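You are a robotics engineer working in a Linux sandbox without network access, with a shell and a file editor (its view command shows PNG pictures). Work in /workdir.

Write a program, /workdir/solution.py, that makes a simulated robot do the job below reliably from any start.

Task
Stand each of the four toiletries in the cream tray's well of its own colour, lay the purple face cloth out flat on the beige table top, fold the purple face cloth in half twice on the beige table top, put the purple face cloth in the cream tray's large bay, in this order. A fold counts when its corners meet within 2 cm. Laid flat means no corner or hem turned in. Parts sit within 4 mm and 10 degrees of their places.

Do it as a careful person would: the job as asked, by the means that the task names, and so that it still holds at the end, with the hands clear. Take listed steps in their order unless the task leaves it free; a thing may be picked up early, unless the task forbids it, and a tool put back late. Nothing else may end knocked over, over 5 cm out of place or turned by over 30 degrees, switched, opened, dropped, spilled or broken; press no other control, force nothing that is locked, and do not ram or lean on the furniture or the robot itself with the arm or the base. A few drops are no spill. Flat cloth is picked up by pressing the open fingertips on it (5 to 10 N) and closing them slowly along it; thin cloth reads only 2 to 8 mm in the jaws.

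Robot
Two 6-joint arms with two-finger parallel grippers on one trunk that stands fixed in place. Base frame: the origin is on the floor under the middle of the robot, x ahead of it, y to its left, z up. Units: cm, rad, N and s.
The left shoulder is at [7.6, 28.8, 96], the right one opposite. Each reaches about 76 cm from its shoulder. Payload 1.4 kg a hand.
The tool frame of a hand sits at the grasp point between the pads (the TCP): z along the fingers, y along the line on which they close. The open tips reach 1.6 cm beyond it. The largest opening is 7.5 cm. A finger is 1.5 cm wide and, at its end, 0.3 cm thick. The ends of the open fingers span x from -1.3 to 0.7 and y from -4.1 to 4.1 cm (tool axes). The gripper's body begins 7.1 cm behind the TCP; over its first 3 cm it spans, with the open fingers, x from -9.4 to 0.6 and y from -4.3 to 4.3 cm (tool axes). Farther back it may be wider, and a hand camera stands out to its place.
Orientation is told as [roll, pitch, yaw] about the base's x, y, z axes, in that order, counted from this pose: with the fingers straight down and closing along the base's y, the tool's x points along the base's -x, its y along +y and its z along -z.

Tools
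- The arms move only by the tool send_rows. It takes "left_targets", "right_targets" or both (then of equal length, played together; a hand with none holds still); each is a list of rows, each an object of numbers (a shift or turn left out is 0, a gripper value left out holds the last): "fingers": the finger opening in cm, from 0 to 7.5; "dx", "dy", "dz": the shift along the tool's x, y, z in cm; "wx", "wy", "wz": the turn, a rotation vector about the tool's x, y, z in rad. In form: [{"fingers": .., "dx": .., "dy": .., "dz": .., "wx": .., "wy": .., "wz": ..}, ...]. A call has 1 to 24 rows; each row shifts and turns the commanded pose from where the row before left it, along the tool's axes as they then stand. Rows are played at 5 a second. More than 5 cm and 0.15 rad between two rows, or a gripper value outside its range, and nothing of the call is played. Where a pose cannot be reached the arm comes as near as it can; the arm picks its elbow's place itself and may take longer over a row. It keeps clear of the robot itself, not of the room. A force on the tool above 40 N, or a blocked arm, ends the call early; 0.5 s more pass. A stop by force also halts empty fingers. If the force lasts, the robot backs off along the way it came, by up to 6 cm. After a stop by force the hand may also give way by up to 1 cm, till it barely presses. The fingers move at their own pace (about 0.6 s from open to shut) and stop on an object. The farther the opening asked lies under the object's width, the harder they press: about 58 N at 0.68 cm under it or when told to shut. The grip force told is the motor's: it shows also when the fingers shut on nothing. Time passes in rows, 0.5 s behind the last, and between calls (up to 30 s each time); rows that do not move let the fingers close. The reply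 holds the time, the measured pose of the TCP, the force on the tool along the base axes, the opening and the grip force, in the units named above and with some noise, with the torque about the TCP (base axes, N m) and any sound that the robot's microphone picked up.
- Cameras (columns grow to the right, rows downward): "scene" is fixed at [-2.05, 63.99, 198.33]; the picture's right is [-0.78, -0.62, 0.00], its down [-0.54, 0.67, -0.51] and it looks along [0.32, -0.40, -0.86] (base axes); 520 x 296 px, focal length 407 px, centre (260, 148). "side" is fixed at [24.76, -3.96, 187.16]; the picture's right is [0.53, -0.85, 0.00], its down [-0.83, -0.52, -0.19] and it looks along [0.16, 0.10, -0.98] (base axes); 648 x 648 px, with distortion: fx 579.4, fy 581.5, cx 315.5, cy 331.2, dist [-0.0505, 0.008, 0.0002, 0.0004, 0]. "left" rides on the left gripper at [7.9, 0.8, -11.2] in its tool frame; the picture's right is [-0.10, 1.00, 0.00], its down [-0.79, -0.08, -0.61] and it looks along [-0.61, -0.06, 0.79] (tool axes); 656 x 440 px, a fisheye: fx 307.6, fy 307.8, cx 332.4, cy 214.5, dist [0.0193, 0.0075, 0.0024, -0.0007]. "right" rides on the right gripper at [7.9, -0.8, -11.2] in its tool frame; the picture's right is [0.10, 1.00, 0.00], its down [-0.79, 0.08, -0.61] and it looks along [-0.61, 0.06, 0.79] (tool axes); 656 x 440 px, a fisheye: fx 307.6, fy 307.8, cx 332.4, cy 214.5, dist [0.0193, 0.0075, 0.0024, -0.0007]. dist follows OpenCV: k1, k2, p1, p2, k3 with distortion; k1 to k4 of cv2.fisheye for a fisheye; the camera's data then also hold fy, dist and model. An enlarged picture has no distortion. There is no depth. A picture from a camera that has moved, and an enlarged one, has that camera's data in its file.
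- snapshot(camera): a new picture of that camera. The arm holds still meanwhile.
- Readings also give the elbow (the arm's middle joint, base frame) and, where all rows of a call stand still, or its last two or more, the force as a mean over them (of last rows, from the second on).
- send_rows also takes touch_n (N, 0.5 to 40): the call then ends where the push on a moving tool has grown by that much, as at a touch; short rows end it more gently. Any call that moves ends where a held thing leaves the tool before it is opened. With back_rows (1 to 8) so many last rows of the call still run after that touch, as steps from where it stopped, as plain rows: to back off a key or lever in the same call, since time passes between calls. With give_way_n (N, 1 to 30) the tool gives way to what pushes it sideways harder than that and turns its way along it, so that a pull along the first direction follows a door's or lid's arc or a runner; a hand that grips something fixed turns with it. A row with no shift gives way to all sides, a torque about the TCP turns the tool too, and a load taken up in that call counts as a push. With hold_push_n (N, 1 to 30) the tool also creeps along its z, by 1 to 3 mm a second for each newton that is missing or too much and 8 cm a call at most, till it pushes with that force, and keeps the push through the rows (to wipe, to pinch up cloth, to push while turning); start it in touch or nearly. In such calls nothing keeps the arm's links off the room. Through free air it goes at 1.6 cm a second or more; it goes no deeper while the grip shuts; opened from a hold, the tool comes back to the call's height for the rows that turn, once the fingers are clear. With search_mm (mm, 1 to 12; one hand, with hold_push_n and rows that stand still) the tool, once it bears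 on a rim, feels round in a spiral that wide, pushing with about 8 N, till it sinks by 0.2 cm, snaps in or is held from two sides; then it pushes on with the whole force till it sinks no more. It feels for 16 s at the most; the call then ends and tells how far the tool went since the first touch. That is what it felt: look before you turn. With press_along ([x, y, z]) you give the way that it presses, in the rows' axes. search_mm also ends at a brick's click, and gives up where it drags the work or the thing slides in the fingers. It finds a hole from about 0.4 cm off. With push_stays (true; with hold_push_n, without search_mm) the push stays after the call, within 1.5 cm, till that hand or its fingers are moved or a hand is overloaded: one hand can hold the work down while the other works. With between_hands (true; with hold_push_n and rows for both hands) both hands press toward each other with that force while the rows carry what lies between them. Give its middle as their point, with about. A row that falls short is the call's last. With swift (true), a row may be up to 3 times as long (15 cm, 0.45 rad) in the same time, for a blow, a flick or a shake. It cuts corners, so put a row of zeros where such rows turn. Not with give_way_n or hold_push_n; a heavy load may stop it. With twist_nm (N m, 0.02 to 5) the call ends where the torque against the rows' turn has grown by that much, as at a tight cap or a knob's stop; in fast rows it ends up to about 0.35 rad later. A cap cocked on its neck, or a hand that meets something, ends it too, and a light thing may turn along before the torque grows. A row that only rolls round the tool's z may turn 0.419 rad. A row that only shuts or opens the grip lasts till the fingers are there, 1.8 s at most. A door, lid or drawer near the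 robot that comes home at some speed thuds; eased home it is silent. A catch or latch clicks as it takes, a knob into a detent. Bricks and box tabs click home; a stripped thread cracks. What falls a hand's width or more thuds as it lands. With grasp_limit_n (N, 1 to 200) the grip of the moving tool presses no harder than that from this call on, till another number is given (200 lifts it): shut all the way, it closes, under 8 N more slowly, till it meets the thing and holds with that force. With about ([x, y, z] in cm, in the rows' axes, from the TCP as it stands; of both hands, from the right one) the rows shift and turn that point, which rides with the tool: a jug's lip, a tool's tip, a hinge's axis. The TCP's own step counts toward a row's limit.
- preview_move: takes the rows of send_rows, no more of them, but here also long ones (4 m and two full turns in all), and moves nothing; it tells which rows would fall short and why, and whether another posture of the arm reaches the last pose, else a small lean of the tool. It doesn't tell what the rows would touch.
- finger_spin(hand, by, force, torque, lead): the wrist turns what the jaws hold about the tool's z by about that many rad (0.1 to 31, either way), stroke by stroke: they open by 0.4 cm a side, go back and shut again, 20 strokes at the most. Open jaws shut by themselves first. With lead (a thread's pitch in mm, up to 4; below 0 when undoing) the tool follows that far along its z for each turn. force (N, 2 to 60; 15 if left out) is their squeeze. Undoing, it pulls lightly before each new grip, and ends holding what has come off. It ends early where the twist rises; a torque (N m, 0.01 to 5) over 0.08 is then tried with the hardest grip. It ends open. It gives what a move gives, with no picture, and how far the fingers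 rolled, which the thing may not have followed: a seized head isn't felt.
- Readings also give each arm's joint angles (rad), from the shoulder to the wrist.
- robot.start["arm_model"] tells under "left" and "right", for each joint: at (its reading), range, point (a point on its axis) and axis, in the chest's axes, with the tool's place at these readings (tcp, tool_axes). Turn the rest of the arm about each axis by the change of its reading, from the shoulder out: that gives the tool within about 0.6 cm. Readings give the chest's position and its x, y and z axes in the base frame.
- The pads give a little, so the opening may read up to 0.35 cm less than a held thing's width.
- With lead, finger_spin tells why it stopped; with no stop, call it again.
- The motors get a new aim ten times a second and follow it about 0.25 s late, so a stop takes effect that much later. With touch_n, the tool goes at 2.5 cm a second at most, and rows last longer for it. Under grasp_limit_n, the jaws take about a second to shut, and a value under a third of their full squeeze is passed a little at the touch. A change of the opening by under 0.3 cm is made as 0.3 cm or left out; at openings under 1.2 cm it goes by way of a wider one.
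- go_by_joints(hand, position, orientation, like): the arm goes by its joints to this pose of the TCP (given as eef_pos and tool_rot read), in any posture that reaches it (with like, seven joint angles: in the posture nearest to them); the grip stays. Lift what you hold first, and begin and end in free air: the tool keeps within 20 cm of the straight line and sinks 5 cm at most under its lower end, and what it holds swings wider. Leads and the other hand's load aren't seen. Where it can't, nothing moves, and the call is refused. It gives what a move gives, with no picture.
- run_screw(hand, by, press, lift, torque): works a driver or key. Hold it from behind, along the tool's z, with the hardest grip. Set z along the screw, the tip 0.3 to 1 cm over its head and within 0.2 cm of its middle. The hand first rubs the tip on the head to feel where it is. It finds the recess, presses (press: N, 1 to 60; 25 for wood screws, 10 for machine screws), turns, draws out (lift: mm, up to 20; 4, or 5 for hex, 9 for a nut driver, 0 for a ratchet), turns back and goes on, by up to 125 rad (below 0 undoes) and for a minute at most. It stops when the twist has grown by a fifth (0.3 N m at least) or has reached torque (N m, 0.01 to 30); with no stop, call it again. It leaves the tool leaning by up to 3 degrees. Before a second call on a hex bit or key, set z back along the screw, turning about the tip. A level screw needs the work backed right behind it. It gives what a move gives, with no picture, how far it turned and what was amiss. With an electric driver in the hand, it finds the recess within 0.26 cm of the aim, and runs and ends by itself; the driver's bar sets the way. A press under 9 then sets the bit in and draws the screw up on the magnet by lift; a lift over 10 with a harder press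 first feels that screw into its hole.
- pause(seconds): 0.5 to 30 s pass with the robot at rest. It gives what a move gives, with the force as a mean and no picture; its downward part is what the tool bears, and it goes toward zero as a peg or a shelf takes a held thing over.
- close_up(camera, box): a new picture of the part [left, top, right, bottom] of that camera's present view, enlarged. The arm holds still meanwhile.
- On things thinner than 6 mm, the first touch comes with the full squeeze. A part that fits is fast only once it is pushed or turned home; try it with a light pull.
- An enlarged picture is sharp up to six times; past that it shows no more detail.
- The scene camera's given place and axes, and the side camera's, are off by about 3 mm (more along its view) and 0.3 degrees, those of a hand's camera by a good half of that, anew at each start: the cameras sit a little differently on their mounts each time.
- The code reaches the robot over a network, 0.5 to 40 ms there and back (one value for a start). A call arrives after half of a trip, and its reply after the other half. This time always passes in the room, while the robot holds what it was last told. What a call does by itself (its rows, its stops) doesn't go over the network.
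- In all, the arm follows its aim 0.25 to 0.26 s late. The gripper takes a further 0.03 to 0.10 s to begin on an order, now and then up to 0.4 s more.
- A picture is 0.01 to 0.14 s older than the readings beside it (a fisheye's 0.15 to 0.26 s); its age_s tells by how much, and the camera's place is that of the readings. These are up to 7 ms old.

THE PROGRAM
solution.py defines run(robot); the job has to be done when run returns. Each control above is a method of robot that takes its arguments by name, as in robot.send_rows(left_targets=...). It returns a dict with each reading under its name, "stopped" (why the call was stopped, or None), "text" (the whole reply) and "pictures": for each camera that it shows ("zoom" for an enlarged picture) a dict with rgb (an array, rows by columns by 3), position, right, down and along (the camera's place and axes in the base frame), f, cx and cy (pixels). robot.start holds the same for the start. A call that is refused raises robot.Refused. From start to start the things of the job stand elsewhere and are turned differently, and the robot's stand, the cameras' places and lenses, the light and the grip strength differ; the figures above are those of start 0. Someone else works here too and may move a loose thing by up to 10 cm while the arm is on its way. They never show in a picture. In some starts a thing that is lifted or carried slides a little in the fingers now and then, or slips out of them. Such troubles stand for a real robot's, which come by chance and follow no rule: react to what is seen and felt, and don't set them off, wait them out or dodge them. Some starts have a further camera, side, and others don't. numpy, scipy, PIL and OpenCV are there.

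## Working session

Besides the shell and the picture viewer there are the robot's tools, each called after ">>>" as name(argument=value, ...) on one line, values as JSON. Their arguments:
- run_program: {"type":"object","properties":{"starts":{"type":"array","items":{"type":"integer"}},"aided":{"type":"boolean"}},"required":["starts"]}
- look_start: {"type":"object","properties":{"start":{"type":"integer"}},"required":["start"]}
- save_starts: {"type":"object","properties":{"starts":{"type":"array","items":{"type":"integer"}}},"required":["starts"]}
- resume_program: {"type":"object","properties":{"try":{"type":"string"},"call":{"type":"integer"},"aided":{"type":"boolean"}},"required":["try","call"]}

Start 0 reads:
time_s: 0.0
left_eef_pos: [32.26, 8.44, 96.04]
left_tool_rot: [0.0, 0.0, -0.002]
left_contact_force: [-0.3, 0.2, -0.9]
left_moment: [-0.01, 0.0, -0.02]
left_opening: 7.51
left_grip_force: 0.2
left_joint angles: [0.613, 0.4, 0.0, 1.422, 1.319, 1.571, 0.611]
left_elbow: [15.99, 22.9, 120.31]
right_eef_pos: [25.06, -47.6, 95.84]
right_tool_rot: [-0.012, -0.002, -0.004]
right_contact_force: [-0.7, -0.4, -0.2]
right_moment: [-0.01, -0.01, -0.02]
right_opening: 7.51
right_grip_force: 0.1
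right_joint angles: [-0.639, 0.077, 0.0, 1.831, 1.225, 1.58, -0.637]
right_elbow: [9.18, -32.39, 122.28]
chest position: [-0.01, -0.0, 95.99]
chest axes: [[1.0, -0.0002, 0.0], [0.0002, 1.0, 0.0], [0.0, 0.0, 1.0]]
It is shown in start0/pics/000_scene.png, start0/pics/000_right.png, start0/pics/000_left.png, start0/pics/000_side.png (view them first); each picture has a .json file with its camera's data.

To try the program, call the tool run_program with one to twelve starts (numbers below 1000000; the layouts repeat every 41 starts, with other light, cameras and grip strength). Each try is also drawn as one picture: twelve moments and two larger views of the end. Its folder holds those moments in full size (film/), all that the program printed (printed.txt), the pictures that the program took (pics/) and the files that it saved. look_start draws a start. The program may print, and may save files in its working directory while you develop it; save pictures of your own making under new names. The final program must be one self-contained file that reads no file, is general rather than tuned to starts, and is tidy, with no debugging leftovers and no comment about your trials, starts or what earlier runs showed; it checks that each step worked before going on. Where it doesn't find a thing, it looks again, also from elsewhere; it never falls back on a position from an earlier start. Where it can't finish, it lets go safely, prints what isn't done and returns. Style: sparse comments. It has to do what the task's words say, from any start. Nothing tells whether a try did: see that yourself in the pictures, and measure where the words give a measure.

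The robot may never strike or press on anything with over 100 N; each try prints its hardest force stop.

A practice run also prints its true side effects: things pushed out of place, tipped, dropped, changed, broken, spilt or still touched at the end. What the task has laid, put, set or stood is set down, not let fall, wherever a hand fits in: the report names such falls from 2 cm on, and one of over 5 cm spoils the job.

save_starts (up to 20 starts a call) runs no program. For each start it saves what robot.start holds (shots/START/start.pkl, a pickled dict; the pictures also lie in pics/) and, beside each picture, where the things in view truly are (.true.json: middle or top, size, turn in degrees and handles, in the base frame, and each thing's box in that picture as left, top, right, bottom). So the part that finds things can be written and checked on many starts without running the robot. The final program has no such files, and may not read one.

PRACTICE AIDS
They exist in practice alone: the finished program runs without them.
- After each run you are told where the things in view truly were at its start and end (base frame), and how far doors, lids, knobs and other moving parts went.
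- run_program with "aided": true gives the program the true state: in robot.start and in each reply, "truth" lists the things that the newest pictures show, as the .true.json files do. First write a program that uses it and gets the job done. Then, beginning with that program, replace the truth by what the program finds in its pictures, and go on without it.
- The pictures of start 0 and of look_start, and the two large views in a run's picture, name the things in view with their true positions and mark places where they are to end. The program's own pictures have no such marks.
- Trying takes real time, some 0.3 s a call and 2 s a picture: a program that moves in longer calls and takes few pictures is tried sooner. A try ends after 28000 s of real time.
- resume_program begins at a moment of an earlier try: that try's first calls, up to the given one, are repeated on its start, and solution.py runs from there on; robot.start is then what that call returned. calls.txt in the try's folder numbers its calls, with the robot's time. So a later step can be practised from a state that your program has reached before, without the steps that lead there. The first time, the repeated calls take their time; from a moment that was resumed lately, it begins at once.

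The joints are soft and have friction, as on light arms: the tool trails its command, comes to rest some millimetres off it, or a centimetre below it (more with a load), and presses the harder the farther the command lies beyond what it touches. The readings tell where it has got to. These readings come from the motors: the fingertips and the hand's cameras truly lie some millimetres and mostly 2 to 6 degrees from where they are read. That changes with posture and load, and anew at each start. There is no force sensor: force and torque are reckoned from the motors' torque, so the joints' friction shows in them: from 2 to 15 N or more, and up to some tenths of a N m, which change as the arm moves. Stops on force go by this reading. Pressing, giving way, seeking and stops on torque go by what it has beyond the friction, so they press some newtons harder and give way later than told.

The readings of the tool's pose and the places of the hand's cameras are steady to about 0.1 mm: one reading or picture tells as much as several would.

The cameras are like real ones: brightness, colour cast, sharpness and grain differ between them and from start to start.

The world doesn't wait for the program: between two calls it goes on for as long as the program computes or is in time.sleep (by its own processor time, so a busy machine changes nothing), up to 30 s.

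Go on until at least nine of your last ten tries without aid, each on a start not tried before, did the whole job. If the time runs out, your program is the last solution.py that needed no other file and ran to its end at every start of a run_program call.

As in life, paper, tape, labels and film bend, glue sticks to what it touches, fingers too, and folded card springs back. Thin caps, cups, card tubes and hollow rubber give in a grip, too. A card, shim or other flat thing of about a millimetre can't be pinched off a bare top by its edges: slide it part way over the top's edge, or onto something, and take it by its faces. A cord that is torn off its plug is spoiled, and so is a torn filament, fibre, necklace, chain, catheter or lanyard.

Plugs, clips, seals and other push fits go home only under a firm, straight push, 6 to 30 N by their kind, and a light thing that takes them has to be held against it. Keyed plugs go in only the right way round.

```bash
cd /workdir; ls -laR . | head -60; cat start0/pics/*.json; nproc; free -g; python3 -V; pip list 2>/dev/null
```

```text
.:
total 16
drwxr-xr-x  4 agent agent 4096 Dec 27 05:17 .
drwxr-xr-x 22 root  root  4096 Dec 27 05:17 ..
drwxr-xr-x  2 agent agent 4096 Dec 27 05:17 pics
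drwxr-xr-x  3 agent agent 4096 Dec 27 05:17 start0

./pics:
total 8
drwxr-xr-x 2 agent agent 4096 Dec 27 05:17 .
drwxr-xr-x 4 agent agent 4096 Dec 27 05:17 ..

./start0:
total 12
drwxr-xr-x 3 agent agent 4096 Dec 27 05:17 .
drwxr-xr-x 4 agent agent 4096 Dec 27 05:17 ..
drwxr-xr-x 2 agent agent 4096 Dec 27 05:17 pics

./start0/pics:
total 1772
drwxr-xr-x 2 agent agent   4096 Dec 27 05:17 .
drwxr-xr-x 3 agent agent   4096 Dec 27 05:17 ..
-rw-r--r-- 1 agent agent    271 Jan  1  1970 000_left.json
-rw-r--r-- 1 agent agent 437492 Jan  1  1970 000_left.png
-rw-r--r-- 1 agent agent    272 Jan  1  1970 000_right.json
-rw-r--r-- 1 agent agent 411302 Jan  1  1970 000_right.png
-rw-r--r-- 1 agent agent    196 Jan  1  1970 000_scene.json
-rw-r--r-- 1 agent agent 251005 Jan  1  1970 000_scene.png
-rw-r--r-- 1 agent agent    273 Jan  1  1970 000_side.json
-rw-r--r-- 1 agent agent 680999 Jan  1  1970 000_side.png
{"position": [24.35, 9.21, 107.29], "right": [0.1005, 0.995, 0.0001], "down": [0.7864, -0.0795, 0.6125], "along": [0.6095, -0.0614, -0.7904], "f": 307.6, "cx": 332.4, "cy": 214.5, "fy": 307.8, "dist": [0.0193, 0.0075, 0.0024, -0.0007], "model": "fisheye", "age_s": 0.179}{"position": [17.1, -48.29, 107.09], "right": [-0.0944, 0.9954, -0.0111], "down": [0.7865, 0.0814, 0.6122], "along": [0.6104, 0.0491, -0.7906], "f": 307.6, "cx": 332.4, "cy": 214.5, "fy": 307.8, "dist": [0.0193, 0.0075, 0.0024, -0.0007], "model": "fisheye", "age_s": 0.23}{"position": [-2.05, 63.99, 198.33], "right": [-0.7814, -0.624, 0.0], "down": [-0.5376, 0.6732, -0.5078], "along": [0.3169, -0.3968, -0.8615], "f": 406.6, "cx": 260.0, "cy": 148.0, "age_s": 0.075}{"position": [24.76, -3.96, 187.16], "right": [0.5341, -0.8454, 0.0], "down": [-0.8293, -0.5239, -0.1946], "along": [0.1645, 0.1039, -0.9809], "f": 579.4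, "cx": 315.5, "cy": 331.2, "fy": 581.5, "dist": [-0.0505, 0.008, 0.0002, 0.0004, 0], "model": "radial", "age_s": 0.115}2
               total        used        free      shared  buff/cache   available
Mem:               3           0           3           0           0           3
Swap:              0           0           0
Python 3.13.15
```

View /workdir/start0/pics/000_scene.png

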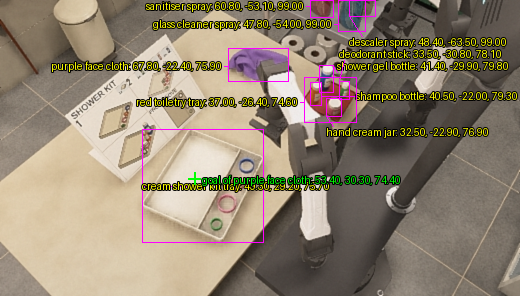

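View /workdir/start0/pics/000_side.png

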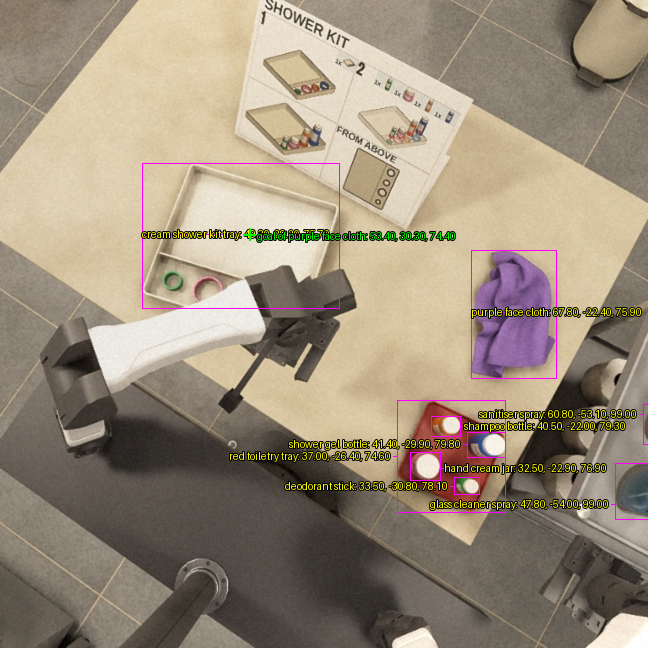

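View /workdir/start0/pics/000_left.png

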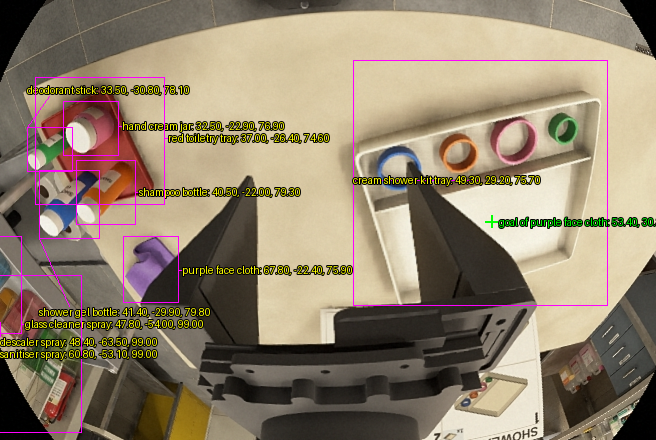

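View /workdir/start0/pics/000_right.png

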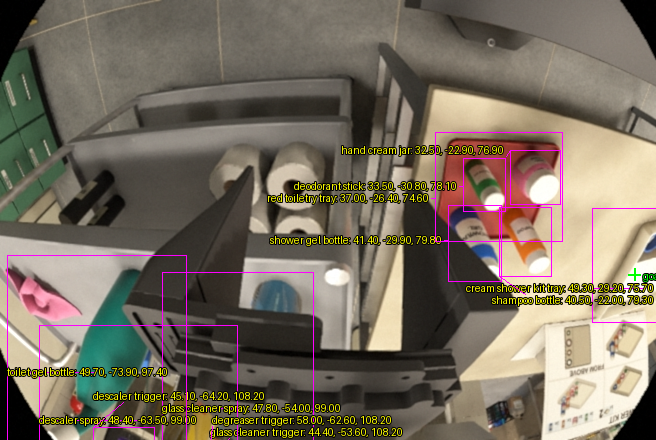

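>>> save_starts(starts=[0,1,2,3,4,5,6,7,8,9,10,11,12,13,14,15,16,17,18,19])

```text
shots/0: start.pkl, pics/000_scene.true.json, pics/000_right.true.json, pics/000_left.true.json, pics/000_side.true.json
shots/1: start.pkl, pics/000_scene.true.json, pics/000_right.true.json, pics/000_left.true.json, pics/000_side.true.json
shots/2: start.pkl, pics/000_scene.true.json, pics/000_right.true.json, pics/000_left.true.json, pics/000_side.true.json
shots/3: start.pkl, pics/000_scene.true.json, pics/000_right.true.json, pics/000_left.true.json, pics/000_side.true.json
shots/4: start.pkl, pics/000_scene.true.json, pics/000_right.true.json, pics/000_left.true.json, pics/000_side.true.json
shots/5: start.pkl, pics/000_scene.true.json, pics/000_right.true.json, pics/000_left.true.json, pics/000_side.true.json
shots/6: start.pkl, pics/000_scene.true.json, pics/000_right.true.json, pics/000_left.true.json, pics/000_side.true.json
shots/7: start.pkl, pics/000_scene.true.json, pics/000_right.true.json, pics/000_left.true.json, pics/000_side.true.json
shots/8: start.pkl, pics/000_scene.true.json, pics/000_right.true.json, pics/000_left.true.json, pics/000_side.true.json
shots/9: start.pkl, pics/000_scene.true.json, pics/000_right.true.json, pics/000_left.true.json, pics/000_side.true.json
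shots/10: start.pkl, pics/000_scene.true.json, pics/000_right.true.json, pics/000_left.true.json, pics/000_side.true.json
shots/11: start.pkl, pics/000_scene.true.json, pics/000_right.true.json, pics/000_left.true.json, pics/000_side.true.json
shots/12: start.pkl, pics/000_scene.true.json, pics/000_right.true.json, pics/000_left.true.json, pics/000_side.true.json
shots/13: start.pkl, pics/000_scene.true.json, pics/000_right.true.json, pics/000_left.true.json, pics/000_side.true.json
shots/14: start.pkl, pics/000_scene.true.json, pics/000_right.true.json, pics/000_left.true.json, pics/000_side.true.json
shots/15: start.pkl, pics/000_scene.true.json, pics/000_right.true.json, pics/000_left.true.json, pics/000_side.true.json
shots/16: start.pkl, pics/000_scene.true.json, pics/000_right.true.json, pics/000_left.true.json, pics/000_side.true.json
shots/17: start.pkl, pics/000_scene.true.json, pics/000_right.true.json, pics/000_left.true.json, pics/000_side.true.json
shots/18: start.pkl, pics/000_scene.true.json, pics/000_right.true.json, pics/000_left.true.json, pics/000_side.true.json
shots/19: start.pkl, pics/000_scene.true.json, pics/000_right.true.json, pics/000_left.true.json, pics/000_side.true.json
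```

```bash
cd /workdir; ls -R shots | head -40; python3 -c "
import numpy, scipy, PIL, cv2
print(numpy.__version__, scipy.__version__, PIL.__version__, cv2.__version__)"; python3 -c "import matplotlib" ; python3 -c "import skimage"; which gcc g++ cc
```

```text
shots:
0
1
10
11
12
13
14
15
16
17
18
19
2
3
4
5
6
7
8
9

shots/0:
pics
start.pkl

shots/0/pics:
000_left.json
000_left.png
000_left.true.json
000_right.json
000_right.png
000_right.true.json
000_scene.json
000_scene.png
000_scene.true.json
000_side.json
000_side.png
000_side.true.json

2.3.5 1.16.1 12.3.0 4.12.0Traceback (most recent call last):
  File "<string>", line 1, in <module>
    import matplotlib
ModuleNotFoundError: No module named 'matplotlib'
Traceback (most recent call last):
  File "<string>", line 1, in <module>
    import skimage
ModuleNotFoundError: No module named 'skimage'
which: no gcc in (/usr/local/sbin:/usr/local/bin:/usr/sbin:/usr/bin:/sbin:/bin)
which: no g++ in (/usr/local/sbin:/usr/local/bin:/usr/sbin:/usr/bin:/sbin:/bin)
which: no cc in (/usr/local/sbin:/usr/local/bin:/usr/sbin:/usr/bin:/sbin:/bin)
```

>>> save_starts(starts=[20,21,22,23,24,25,26,27,28,29,30,31,32,33,34,35,36,37,38,39])

```text
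shots/20: start.pkl, pics/000_scene.true.json, pics/000_right.true.json, pics/000_left.true.json, pics/000_side.true.json
shots/21: start.pkl, pics/000_scene.true.json, pics/000_right.true.json, pics/000_left.true.json, pics/000_side.true.json
shots/22: start.pkl, pics/000_scene.true.json, pics/000_right.true.json, pics/000_left.true.json, pics/000_side.true.json
shots/23: start.pkl, pics/000_scene.true.json, pics/000_right.true.json, pics/000_left.true.json, pics/000_side.true.json
shots/24: start.pkl, pics/000_scene.true.json, pics/000_right.true.json, pics/000_left.true.json, pics/000_side.true.json
shots/25: start.pkl, pics/000_scene.true.json, pics/000_right.true.json, pics/000_left.true.json, pics/000_side.true.json
shots/26: start.pkl, pics/000_scene.true.json, pics/000_right.true.json, pics/000_left.true.json, pics/000_side.true.json
shots/27: start.pkl, pics/000_scene.true.json, pics/000_right.true.json, pics/000_left.true.json, pics/000_side.true.json
shots/28: start.pkl, pics/000_scene.true.json, pics/000_right.true.json, pics/000_left.true.json, pics/000_side.true.json
shots/29: start.pkl, pics/000_scene.true.json, pics/000_right.true.json, pics/000_left.true.json, pics/000_side.true.json
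shots/30: start.pkl, pics/000_scene.true.json, pics/000_right.true.json, pics/000_left.true.json, pics/000_side.true.json
shots/31: start.pkl, pics/000_scene.true.json, pics/000_right.true.json, pics/000_left.true.json, pics/000_side.true.json
shots/32: start.pkl, pics/000_scene.true.json, pics/000_right.true.json, pics/000_left.true.json, pics/000_side.true.json
shots/33: start.pkl, pics/000_scene.true.json, pics/000_right.true.json, pics/000_left.true.json, pics/000_side.true.json
shots/34: start.pkl, pics/000_scene.true.json, pics/000_right.true.json, pics/000_left.true.json, pics/000_side.true.json
shots/35: start.pkl, pics/000_scene.true.json, pics/000_right.true.json, pics/000_left.true.json, pics/000_side.true.json
shots/36: start.pkl, pics/000_scene.true.json, pics/000_right.true.json, pics/000_left.true.json, pics/000_side.true.json
shots/37: start.pkl, pics/000_scene.true.json, pics/000_right.true.json, pics/000_left.true.json, pics/000_side.true.json
shots/38: start.pkl, pics/000_scene.true.json, pics/000_right.true.json, pics/000_left.true.json, pics/000_side.true.json
shots/39: start.pkl, pics/000_scene.true.json, pics/000_right.true.json, pics/000_left.true.json, pics/000_side.true.json
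```

```bash
cd /workdir; cat shots/0/pics/000_side.true.json; echo; python3 -c "
import pickle,numpy as np
d=pickle.load(open('shots/0/start.pkl','rb'))
def show(d,p=''):
    for k,v in d.items():
        if isinstance(v,dict): print(p,k,':'); show(v,p+'  ')
        elif isinstance(v,np.ndarray): print(p,k,v.shape,v.dtype)
        else: print(p,k,repr(v))
show(d)
"
```

```text
{"time_s": 0.0, "things": [{"name": "cream shower kit tray", "centre": [49.3, 29.2, 75.7], "size": [29.0, 32.0, 3.5], "yaw": -165.0, "tilt": 0, "foot_top_z": [74.0, 77.5], "box": [142, 163, 339, 308]}, {"name": "shower gel bottle", "centre": [41.4, -29.9, 79.8], "size": [4.2, 4.2, 10.9], "yaw": -83.0, "tilt": 0, "foot_top_z": [74.4, 85.3], "box": [467, 432, 505, 457]}, {"name": "shampoo bottle", "centre": [40.5, -22.0, 79.3], "size": [3.5, 3.5, 9.9], "yaw": -83.0, "tilt": 0, "foot_top_z": [74.4, 84.3], "box": [431, 416, 460, 436]}, {"name": "hand cream jar", "centre": [32.5, -22.9, 76.9], "size": [5.0, 5.0, 5.0], "yaw": -83.0, "tilt": 0, "foot_top_z": [74.4, 79.4], "box": [410, 452, 440, 480]}, {"name": "deodorant stick", "centre": [33.5, -30.8, 78.1], "size": [2.8, 2.8, 7.4], "yaw": -83.0, "tilt": 0, "foot_top_z": [74.4, 81.8], "box": [454, 477, 479, 494]}, {"name": "purple face cloth", "centre": [67.8, -22.4, 75.9], "corners": [[78.0, -23.4, 74.5], [76.3, -13.6, 74.3], [52.9, -21.9, 74.4], [61.9, -33.0, 75.4]], "top_z": 79.2, "own_corners": [[67.7, -21.0, 74.3], [76.3, -13.6, 74.3], [67.5, -33.0, 74.3], [52.9, -21.9, 74.4]], "lies_open": 0.36, "box": [471, 250, 556, 378]}, {"name": "beige table top", "top": [64.5, 23.0, 74.0], "size": [121.0, 79.0], "yaw": -90.0}, {"name": "cream tray's large bay", "top": [53.4, 30.3, 74.4], "size": [19.2, 30.8], "yaw": -165.0}, {"name": "glass cleaner spray",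 "centre": [47.8, -54.0, 99.0], "size": [9.4, 6.0, 28.0], "yaw": -6.0, "tilt": 0, "foot_top_z": [85.0, 113.0], "box": [615, 463, 654, 519]}, {"name": "glass cleaner trigger", "centre": [44.4, -53.6, 108.2], "handles": [[43.8, -53.6, 107.0]], "moves": "turns", "axis": [-0.11, -0.99, 0.0], "pivot": [45.1, -53.7, 110.6], "now": -0.0, "shut_open": [0.0, 20.0]}, {"name": "descaler spray", "centre": [48.4, -63.5, 99.0], "size": [9.4, 6.0, 28.0], "yaw": 13.0, "tilt": 0, "foot_top_z": [85.0, 113.0]}, {"name": "descaler trigger", "centre": [45.1, -64.2, 108.2], "handles": [[44.6, -64.4, 107.0]], "moves": "turns", "axis": [0.23, -0.97, 0.0], "pivot": [45.8, -64.1, 110.6], "now": -0.0, "shut_open": [0.0, 20.0]}, {"name": "red toiletry tray", "centre": [37.0, -26.4, 74.6], "size": [16.0, 16.0, 1.2], "yaw": -83.0, "tilt": 0, "foot_top_z": [74.0, 75.2], "box": [397, 400, 505, 512]}, {"name": "toilet gel bottle", "centre": [49.7, -73.9, 97.4], "size": [8.8, 5.1, 24.7], "yaw": 15.0, "tilt": 0, "foot_top_z": [85.0, 109.7]}, {"name": "sanitiser spray", "centre": [60.8, -53.1, 99.0], "size": [9.4, 6.0, 28.0], "yaw": -5.0, "tilt": 0, "foot_top_z": [85.0, 113.0], "box": [643, 404, 654, 444]}, {"name": "degreaser trigger", "centre": [58.0, -62.6, 108.2], "handles": [[57.4, -62.6, 107.0]], "moves": "turns", "axis": [0.0, -1.0, 0.0], "pivot": [58.7, -62.6, 110.6], "now": -0.0, "shut_open": [0.0, 20.0]}]}
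 stopped None
 text 'time_s: 0.0\nleft_eef_pos: [32.26, 8.44, 96.04]\nleft_tool_rot: [0.0, 0.0, -0.002]\nleft_contact_force: [-0.3, 0.2, -0.9]\nleft_moment: [-0.01, 0.0, -0.02]\nleft_opening: 7.51\nleft_grip_force: 0.2\nleft_joint angles: [0.613, 0.4, 0.0, 1.422, 1.319, 1.571, 0.611]\nleft_elbow: [15.99, 22.9, 120.31]\nright_eef_pos: [25.06, -47.6, 95.84]\nright_tool_rot: [-0.012, -0.002, -0.004]\nright_contact_force: [-0.7, -0.4, -0.2]\nright_moment: [-0.01, -0.01, -0.02]\nright_opening: 7.51\nright_grip_force: 0.1\nright_joint angles: [-0.639, 0.077, 0.0, 1.831, 1.225, 1.58, -0.637]\nright_elbow: [9.18, -32.39, 122.28]\nchest position: [-0.01, -0.0, 95.99]\nchest axes: [[1.0, -0.0002, 0.0], [0.0002, 1.0, 0.0], [0.0, 0.0, 1.0]]'
 time_s 0.0
 left_eef_pos [32.26, 8.44, 96.04]
 left_tool_rot [0.0, 0.0, -0.002]
 left_contact_force [-0.3, 0.2, -0.9]
 left_moment [-0.01, 0.0, -0.02]
 left_opening 7.51
 left_grip_force 0.2
 left_joint angles [0.613, 0.4, 0.0, 1.422, 1.319, 1.571, 0.611]
 left_elbow [15.99, 22.9, 120.31]
 right_eef_pos [25.06, -47.6, 95.84]
 right_tool_rot [-0.012, -0.002, -0.004]
 right_contact_force [-0.7, -0.4, -0.2]
 right_moment [-0.01, -0.01, -0.02]
 right_opening 7.51
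 right_grip_force 0.1
 right_joint angles [-0.639, 0.077, 0.0, 1.831, 1.225, 1.58, -0.637]
 right_elbow [9.18, -32.39, 122.28]
 chest position [-0.01, -0.0, 95.99]
 chest axes [[1.0, -0.0002, 0.0], [0.0002, 1.0, 0.0], [0.0, 0.0, 1.0]]
 pictures :
   scene :
     position (3,) float64
     right (3,) float64
     down (3,) float64
     along (3,) float64
     f 406.6
     cx 260.0
     cy 148.0
     age_s 0.075
     rgb (296, 520, 3) uint8
   right :
     position (3,) float64
     right (3,) float64
     down (3,) float64
     along (3,) float64
     f 307.6
     cx 332.4
     cy 214.5
     fy 307.8
     dist (4,) float64
     model 'fisheye'
     age_s 0.23
     rgb (440, 656, 3) uint8
   left :
     position (3,) float64
     right (3,) float64
     down (3,) float64
     along (3,) float64
     f 307.6
     cx 332.4
     cy 214.5
     fy 307.8
     dist (4,) float64
     model 'fisheye'
     age_s 0.179
     rgb (440, 656, 3) uint8
   side :
     position (3,) float64
     right (3,) float64
     down (3,) float64
     along (3,) float64
     f 579.4
     cx 315.5
     cy 331.2
     fy 581.5
     dist (5,) float64
     model 'radial'
     age_s 0.115
     rgb (648, 648, 3) uint8
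 arm_model :
   left :
     at [0.61331, 0.39881, 0.0, 1.42262, 1.31947, 1.5708, 0.61087]
     range [[-2.58309, 3.01942], [-1.53589, 2.05949], [0.0, 0.0], [0.03491, 3.05433], [-1.53589, 1.53589], [0.03491, 3.10669], [-2.05949, 2.05949]]
     point [[6.0, 30.0, -4.09], [7.63, 28.85, 0.0], [7.63, 28.85, 0.0], [16.02, 22.95, 24.33], [36.64, 8.43, 24.07], [39.88, 6.16, 16.67], [36.65, 8.43, 13.14]]
     axis [[0.0, 0.0, -1.0], [0.5756, 0.8178, 0.0], [0.0, 0.0, 0.0], [0.5756, 0.8178, 0.0], [0.5756, 0.8178, 0.0], [0.8178, -0.5756, 0.0007], [-0.0006, 0.0004, 1.0]]
     slides [False, False, False, False, False, False, False]
     tcp [32.26, 8.43, 0.03]
     tool_axes [[-1.0, 0.0024, -0.0006], [0.0024, 1.0, -0.0003], [0.0006, -0.0004, -1.0]]
   right :
     at [-0.63897, 0.07749, 0.0, 1.83085, 1.22557, 1.57935, -0.63652]
     range [[-2.58309, 3.01942], [-1.53589, 2.05949], [0.0, 0.0], [0.03491, 3.05433], [-1.53589, 1.53589], [0.03491, 3.10669], [-2.05949, 2.05949]]
     point [[6.0, -30.0, -4.09], [7.61, -31.19, 0.0], [7.61, -31.19, 0.0], [9.25, -32.41, 26.32], [29.4, -47.38, 23.87], [32.62, -49.77, 16.5], [29.45, -47.46, 12.94]]
     axis [[0.0, 0.0, 1.0], [0.5963, 0.8027, 0.0], [0.0, 0.0, 0.0], [0.5963, 0.8027, 0.0], [0.5963, 0.8027, 0.0], [-0.8027, 0.5963, -0.0078], [0.0011, -0.0116, -0.9999]]
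     slides [False, False, False, False, False, False, False]
     tcp [25.06, -47.6, -0.16]
     tool_axes [[-1.0, 0.0025, -0.0011], [0.0025, 0.9999, -0.0116], [0.0011, -0.0116, -0.9999]]
```

>>> save_starts(starts=[40,41,42,43,44,45,46,47,48,49,50,51,52,53,54,55,56,57,58,59])

```text
shots/40: start.pkl, pics/000_scene.true.json, pics/000_right.true.json, pics/000_left.true.json, pics/000_side.true.json
shots/41: start.pkl, pics/000_scene.true.json, pics/000_right.true.json, pics/000_left.true.json, pics/000_side.true.json
shots/42: start.pkl, pics/000_scene.true.json, pics/000_right.true.json, pics/000_left.true.json, pics/000_side.true.json
shots/43: start.pkl, pics/000_scene.true.json, pics/000_right.true.json, pics/000_left.true.json, pics/000_side.true.json
shots/44: start.pkl, pics/000_scene.true.json, pics/000_right.true.json, pics/000_left.true.json, pics/000_side.true.json
shots/45: start.pkl, pics/000_scene.true.json, pics/000_right.true.json, pics/000_left.true.json, pics/000_side.true.json
shots/46: start.pkl, pics/000_scene.true.json, pics/000_right.true.json, pics/000_left.true.json, pics/000_side.true.json
shots/47: start.pkl, pics/000_scene.true.json, pics/000_right.true.json, pics/000_left.true.json, pics/000_side.true.json
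shots/48: start.pkl, pics/000_scene.true.json, pics/000_right.true.json, pics/000_left.true.json, pics/000_side.true.json
shots/49: start.pkl, pics/000_scene.true.json, pics/000_right.true.json, pics/000_left.true.json, pics/000_side.true.json
shots/50: start.pkl, pics/000_scene.true.json, pics/000_right.true.json, pics/000_left.true.json, pics/000_side.true.json
shots/51: start.pkl, pics/000_scene.true.json, pics/000_right.true.json, pics/000_left.true.json, pics/000_side.true.json
shots/52: start.pkl, pics/000_scene.true.json, pics/000_right.true.json, pics/000_left.true.json, pics/000_side.true.json
shots/53: start.pkl, pics/000_scene.true.json, pics/000_right.true.json, pics/000_left.true.json, pics/000_side.true.json
shots/54: start.pkl, pics/000_scene.true.json, pics/000_right.true.json, pics/000_left.true.json, pics/000_side.true.json
shots/55: start.pkl, pics/000_scene.true.json, pics/000_right.true.json, pics/000_left.true.json, pics/000_side.true.json
shots/56: start.pkl, pics/000_scene.true.json, pics/000_right.true.json, pics/000_left.true.json, pics/000_side.true.json
shots/57: start.pkl, pics/000_scene.true.json, pics/000_right.true.json, pics/000_left.true.json, pics/000_side.true.json
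shots/58: start.pkl, pics/000_scene.true.json, pics/000_right.true.json, pics/000_left.true.json, pics/000_side.true.json
shots/59: start.pkl, pics/000_scene.true.json, pics/000_right.true.json, pics/000_left.true.json, pics/000_side.true.json
```

```bash
cd /workdir; mkdir -p dev view; cat > dev/summ.py <<'E'
import pickle,json,glob,os,numpy as np
for s in range(60):
    p=f'shots/{s}'
    if not os.path.exists(p): continue
    d=pickle.load(open(p+'/start.pkl','rb'))
    T={}
    for f in glob.glob(p+'/pics/*.true.json'):
        for t in json.load(open(f))['things']: T[t['name']]=t
    g=lambda n:T.get(n,{})
    tr=g('cream shower kit tray'); rt=[t for n,t in T.items() if 'toiletry tray' in n][0]; cl=[t for n,t in T.items() if 'face cloth' in n][0]; tb=[t for n,t in T.items() if 'table top' in n][0]
    print(s,list(d['pictures']),'L',d['left_eef_pos'],'R',d['right_eef_pos'],'ch',d['chest position'])
    print('   tray',tr.get('centre'),tr.get('size'),tr.get('yaw'),'|',rt['name'],rt['centre'],rt['size'],rt['yaw'],'|',cl['name'],cl['centre'],cl['lies_open'],'|',tb['name'],tb['top'],tb['size'],tb['yaw'])
    print('   ',[(n.split()[0],T[n]['size'][1:]) for n in ['shower gel bottle','shampoo bottle','hand cream jar','deodorant stick'] if n in T])
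E
python3 dev/summ.py
```

```text
0 ['scene', 'right', 'left', 'side'] L [32.26, 8.44, 96.04] R [25.06, -47.6, 95.84] ch [-0.01, -0.0, 95.99]
   tray [49.3, 29.2, 75.7] [29.0, 32.0, 3.5] -165.0 | red toiletry tray [37.0, -26.4, 74.6] [16.0, 16.0, 1.2] -83.0 | purple face cloth [67.8, -22.4, 75.9] 0.36 | beige table top [64.5, 23.0, 74.0] [121.0, 79.0] -90.0
    [('shower', [4.2, 10.9]), ('shampoo', [3.5, 9.9]), ('hand', [5.0, 5.0]), ('deodorant', [2.8, 7.4])]Traceback (most recent call last):
  File "/workdir/dev/summ.py", line 10, in <module>
    tr=g('cream shower kit tray'); rt=[t for n,t in T.items() if 'toiletry tray' in n][0]; cl=[t for n,t in T.items() if 'face cloth' in n][0]; tb=[t for n,t in T.items() if 'table top' in n][0]
                                      ~~~~~~~~~~~~~~~~~~~~~~~~~~~~~~~~~~~~~~~~~~~~~~~~^^^
IndexError: list index out of range
```

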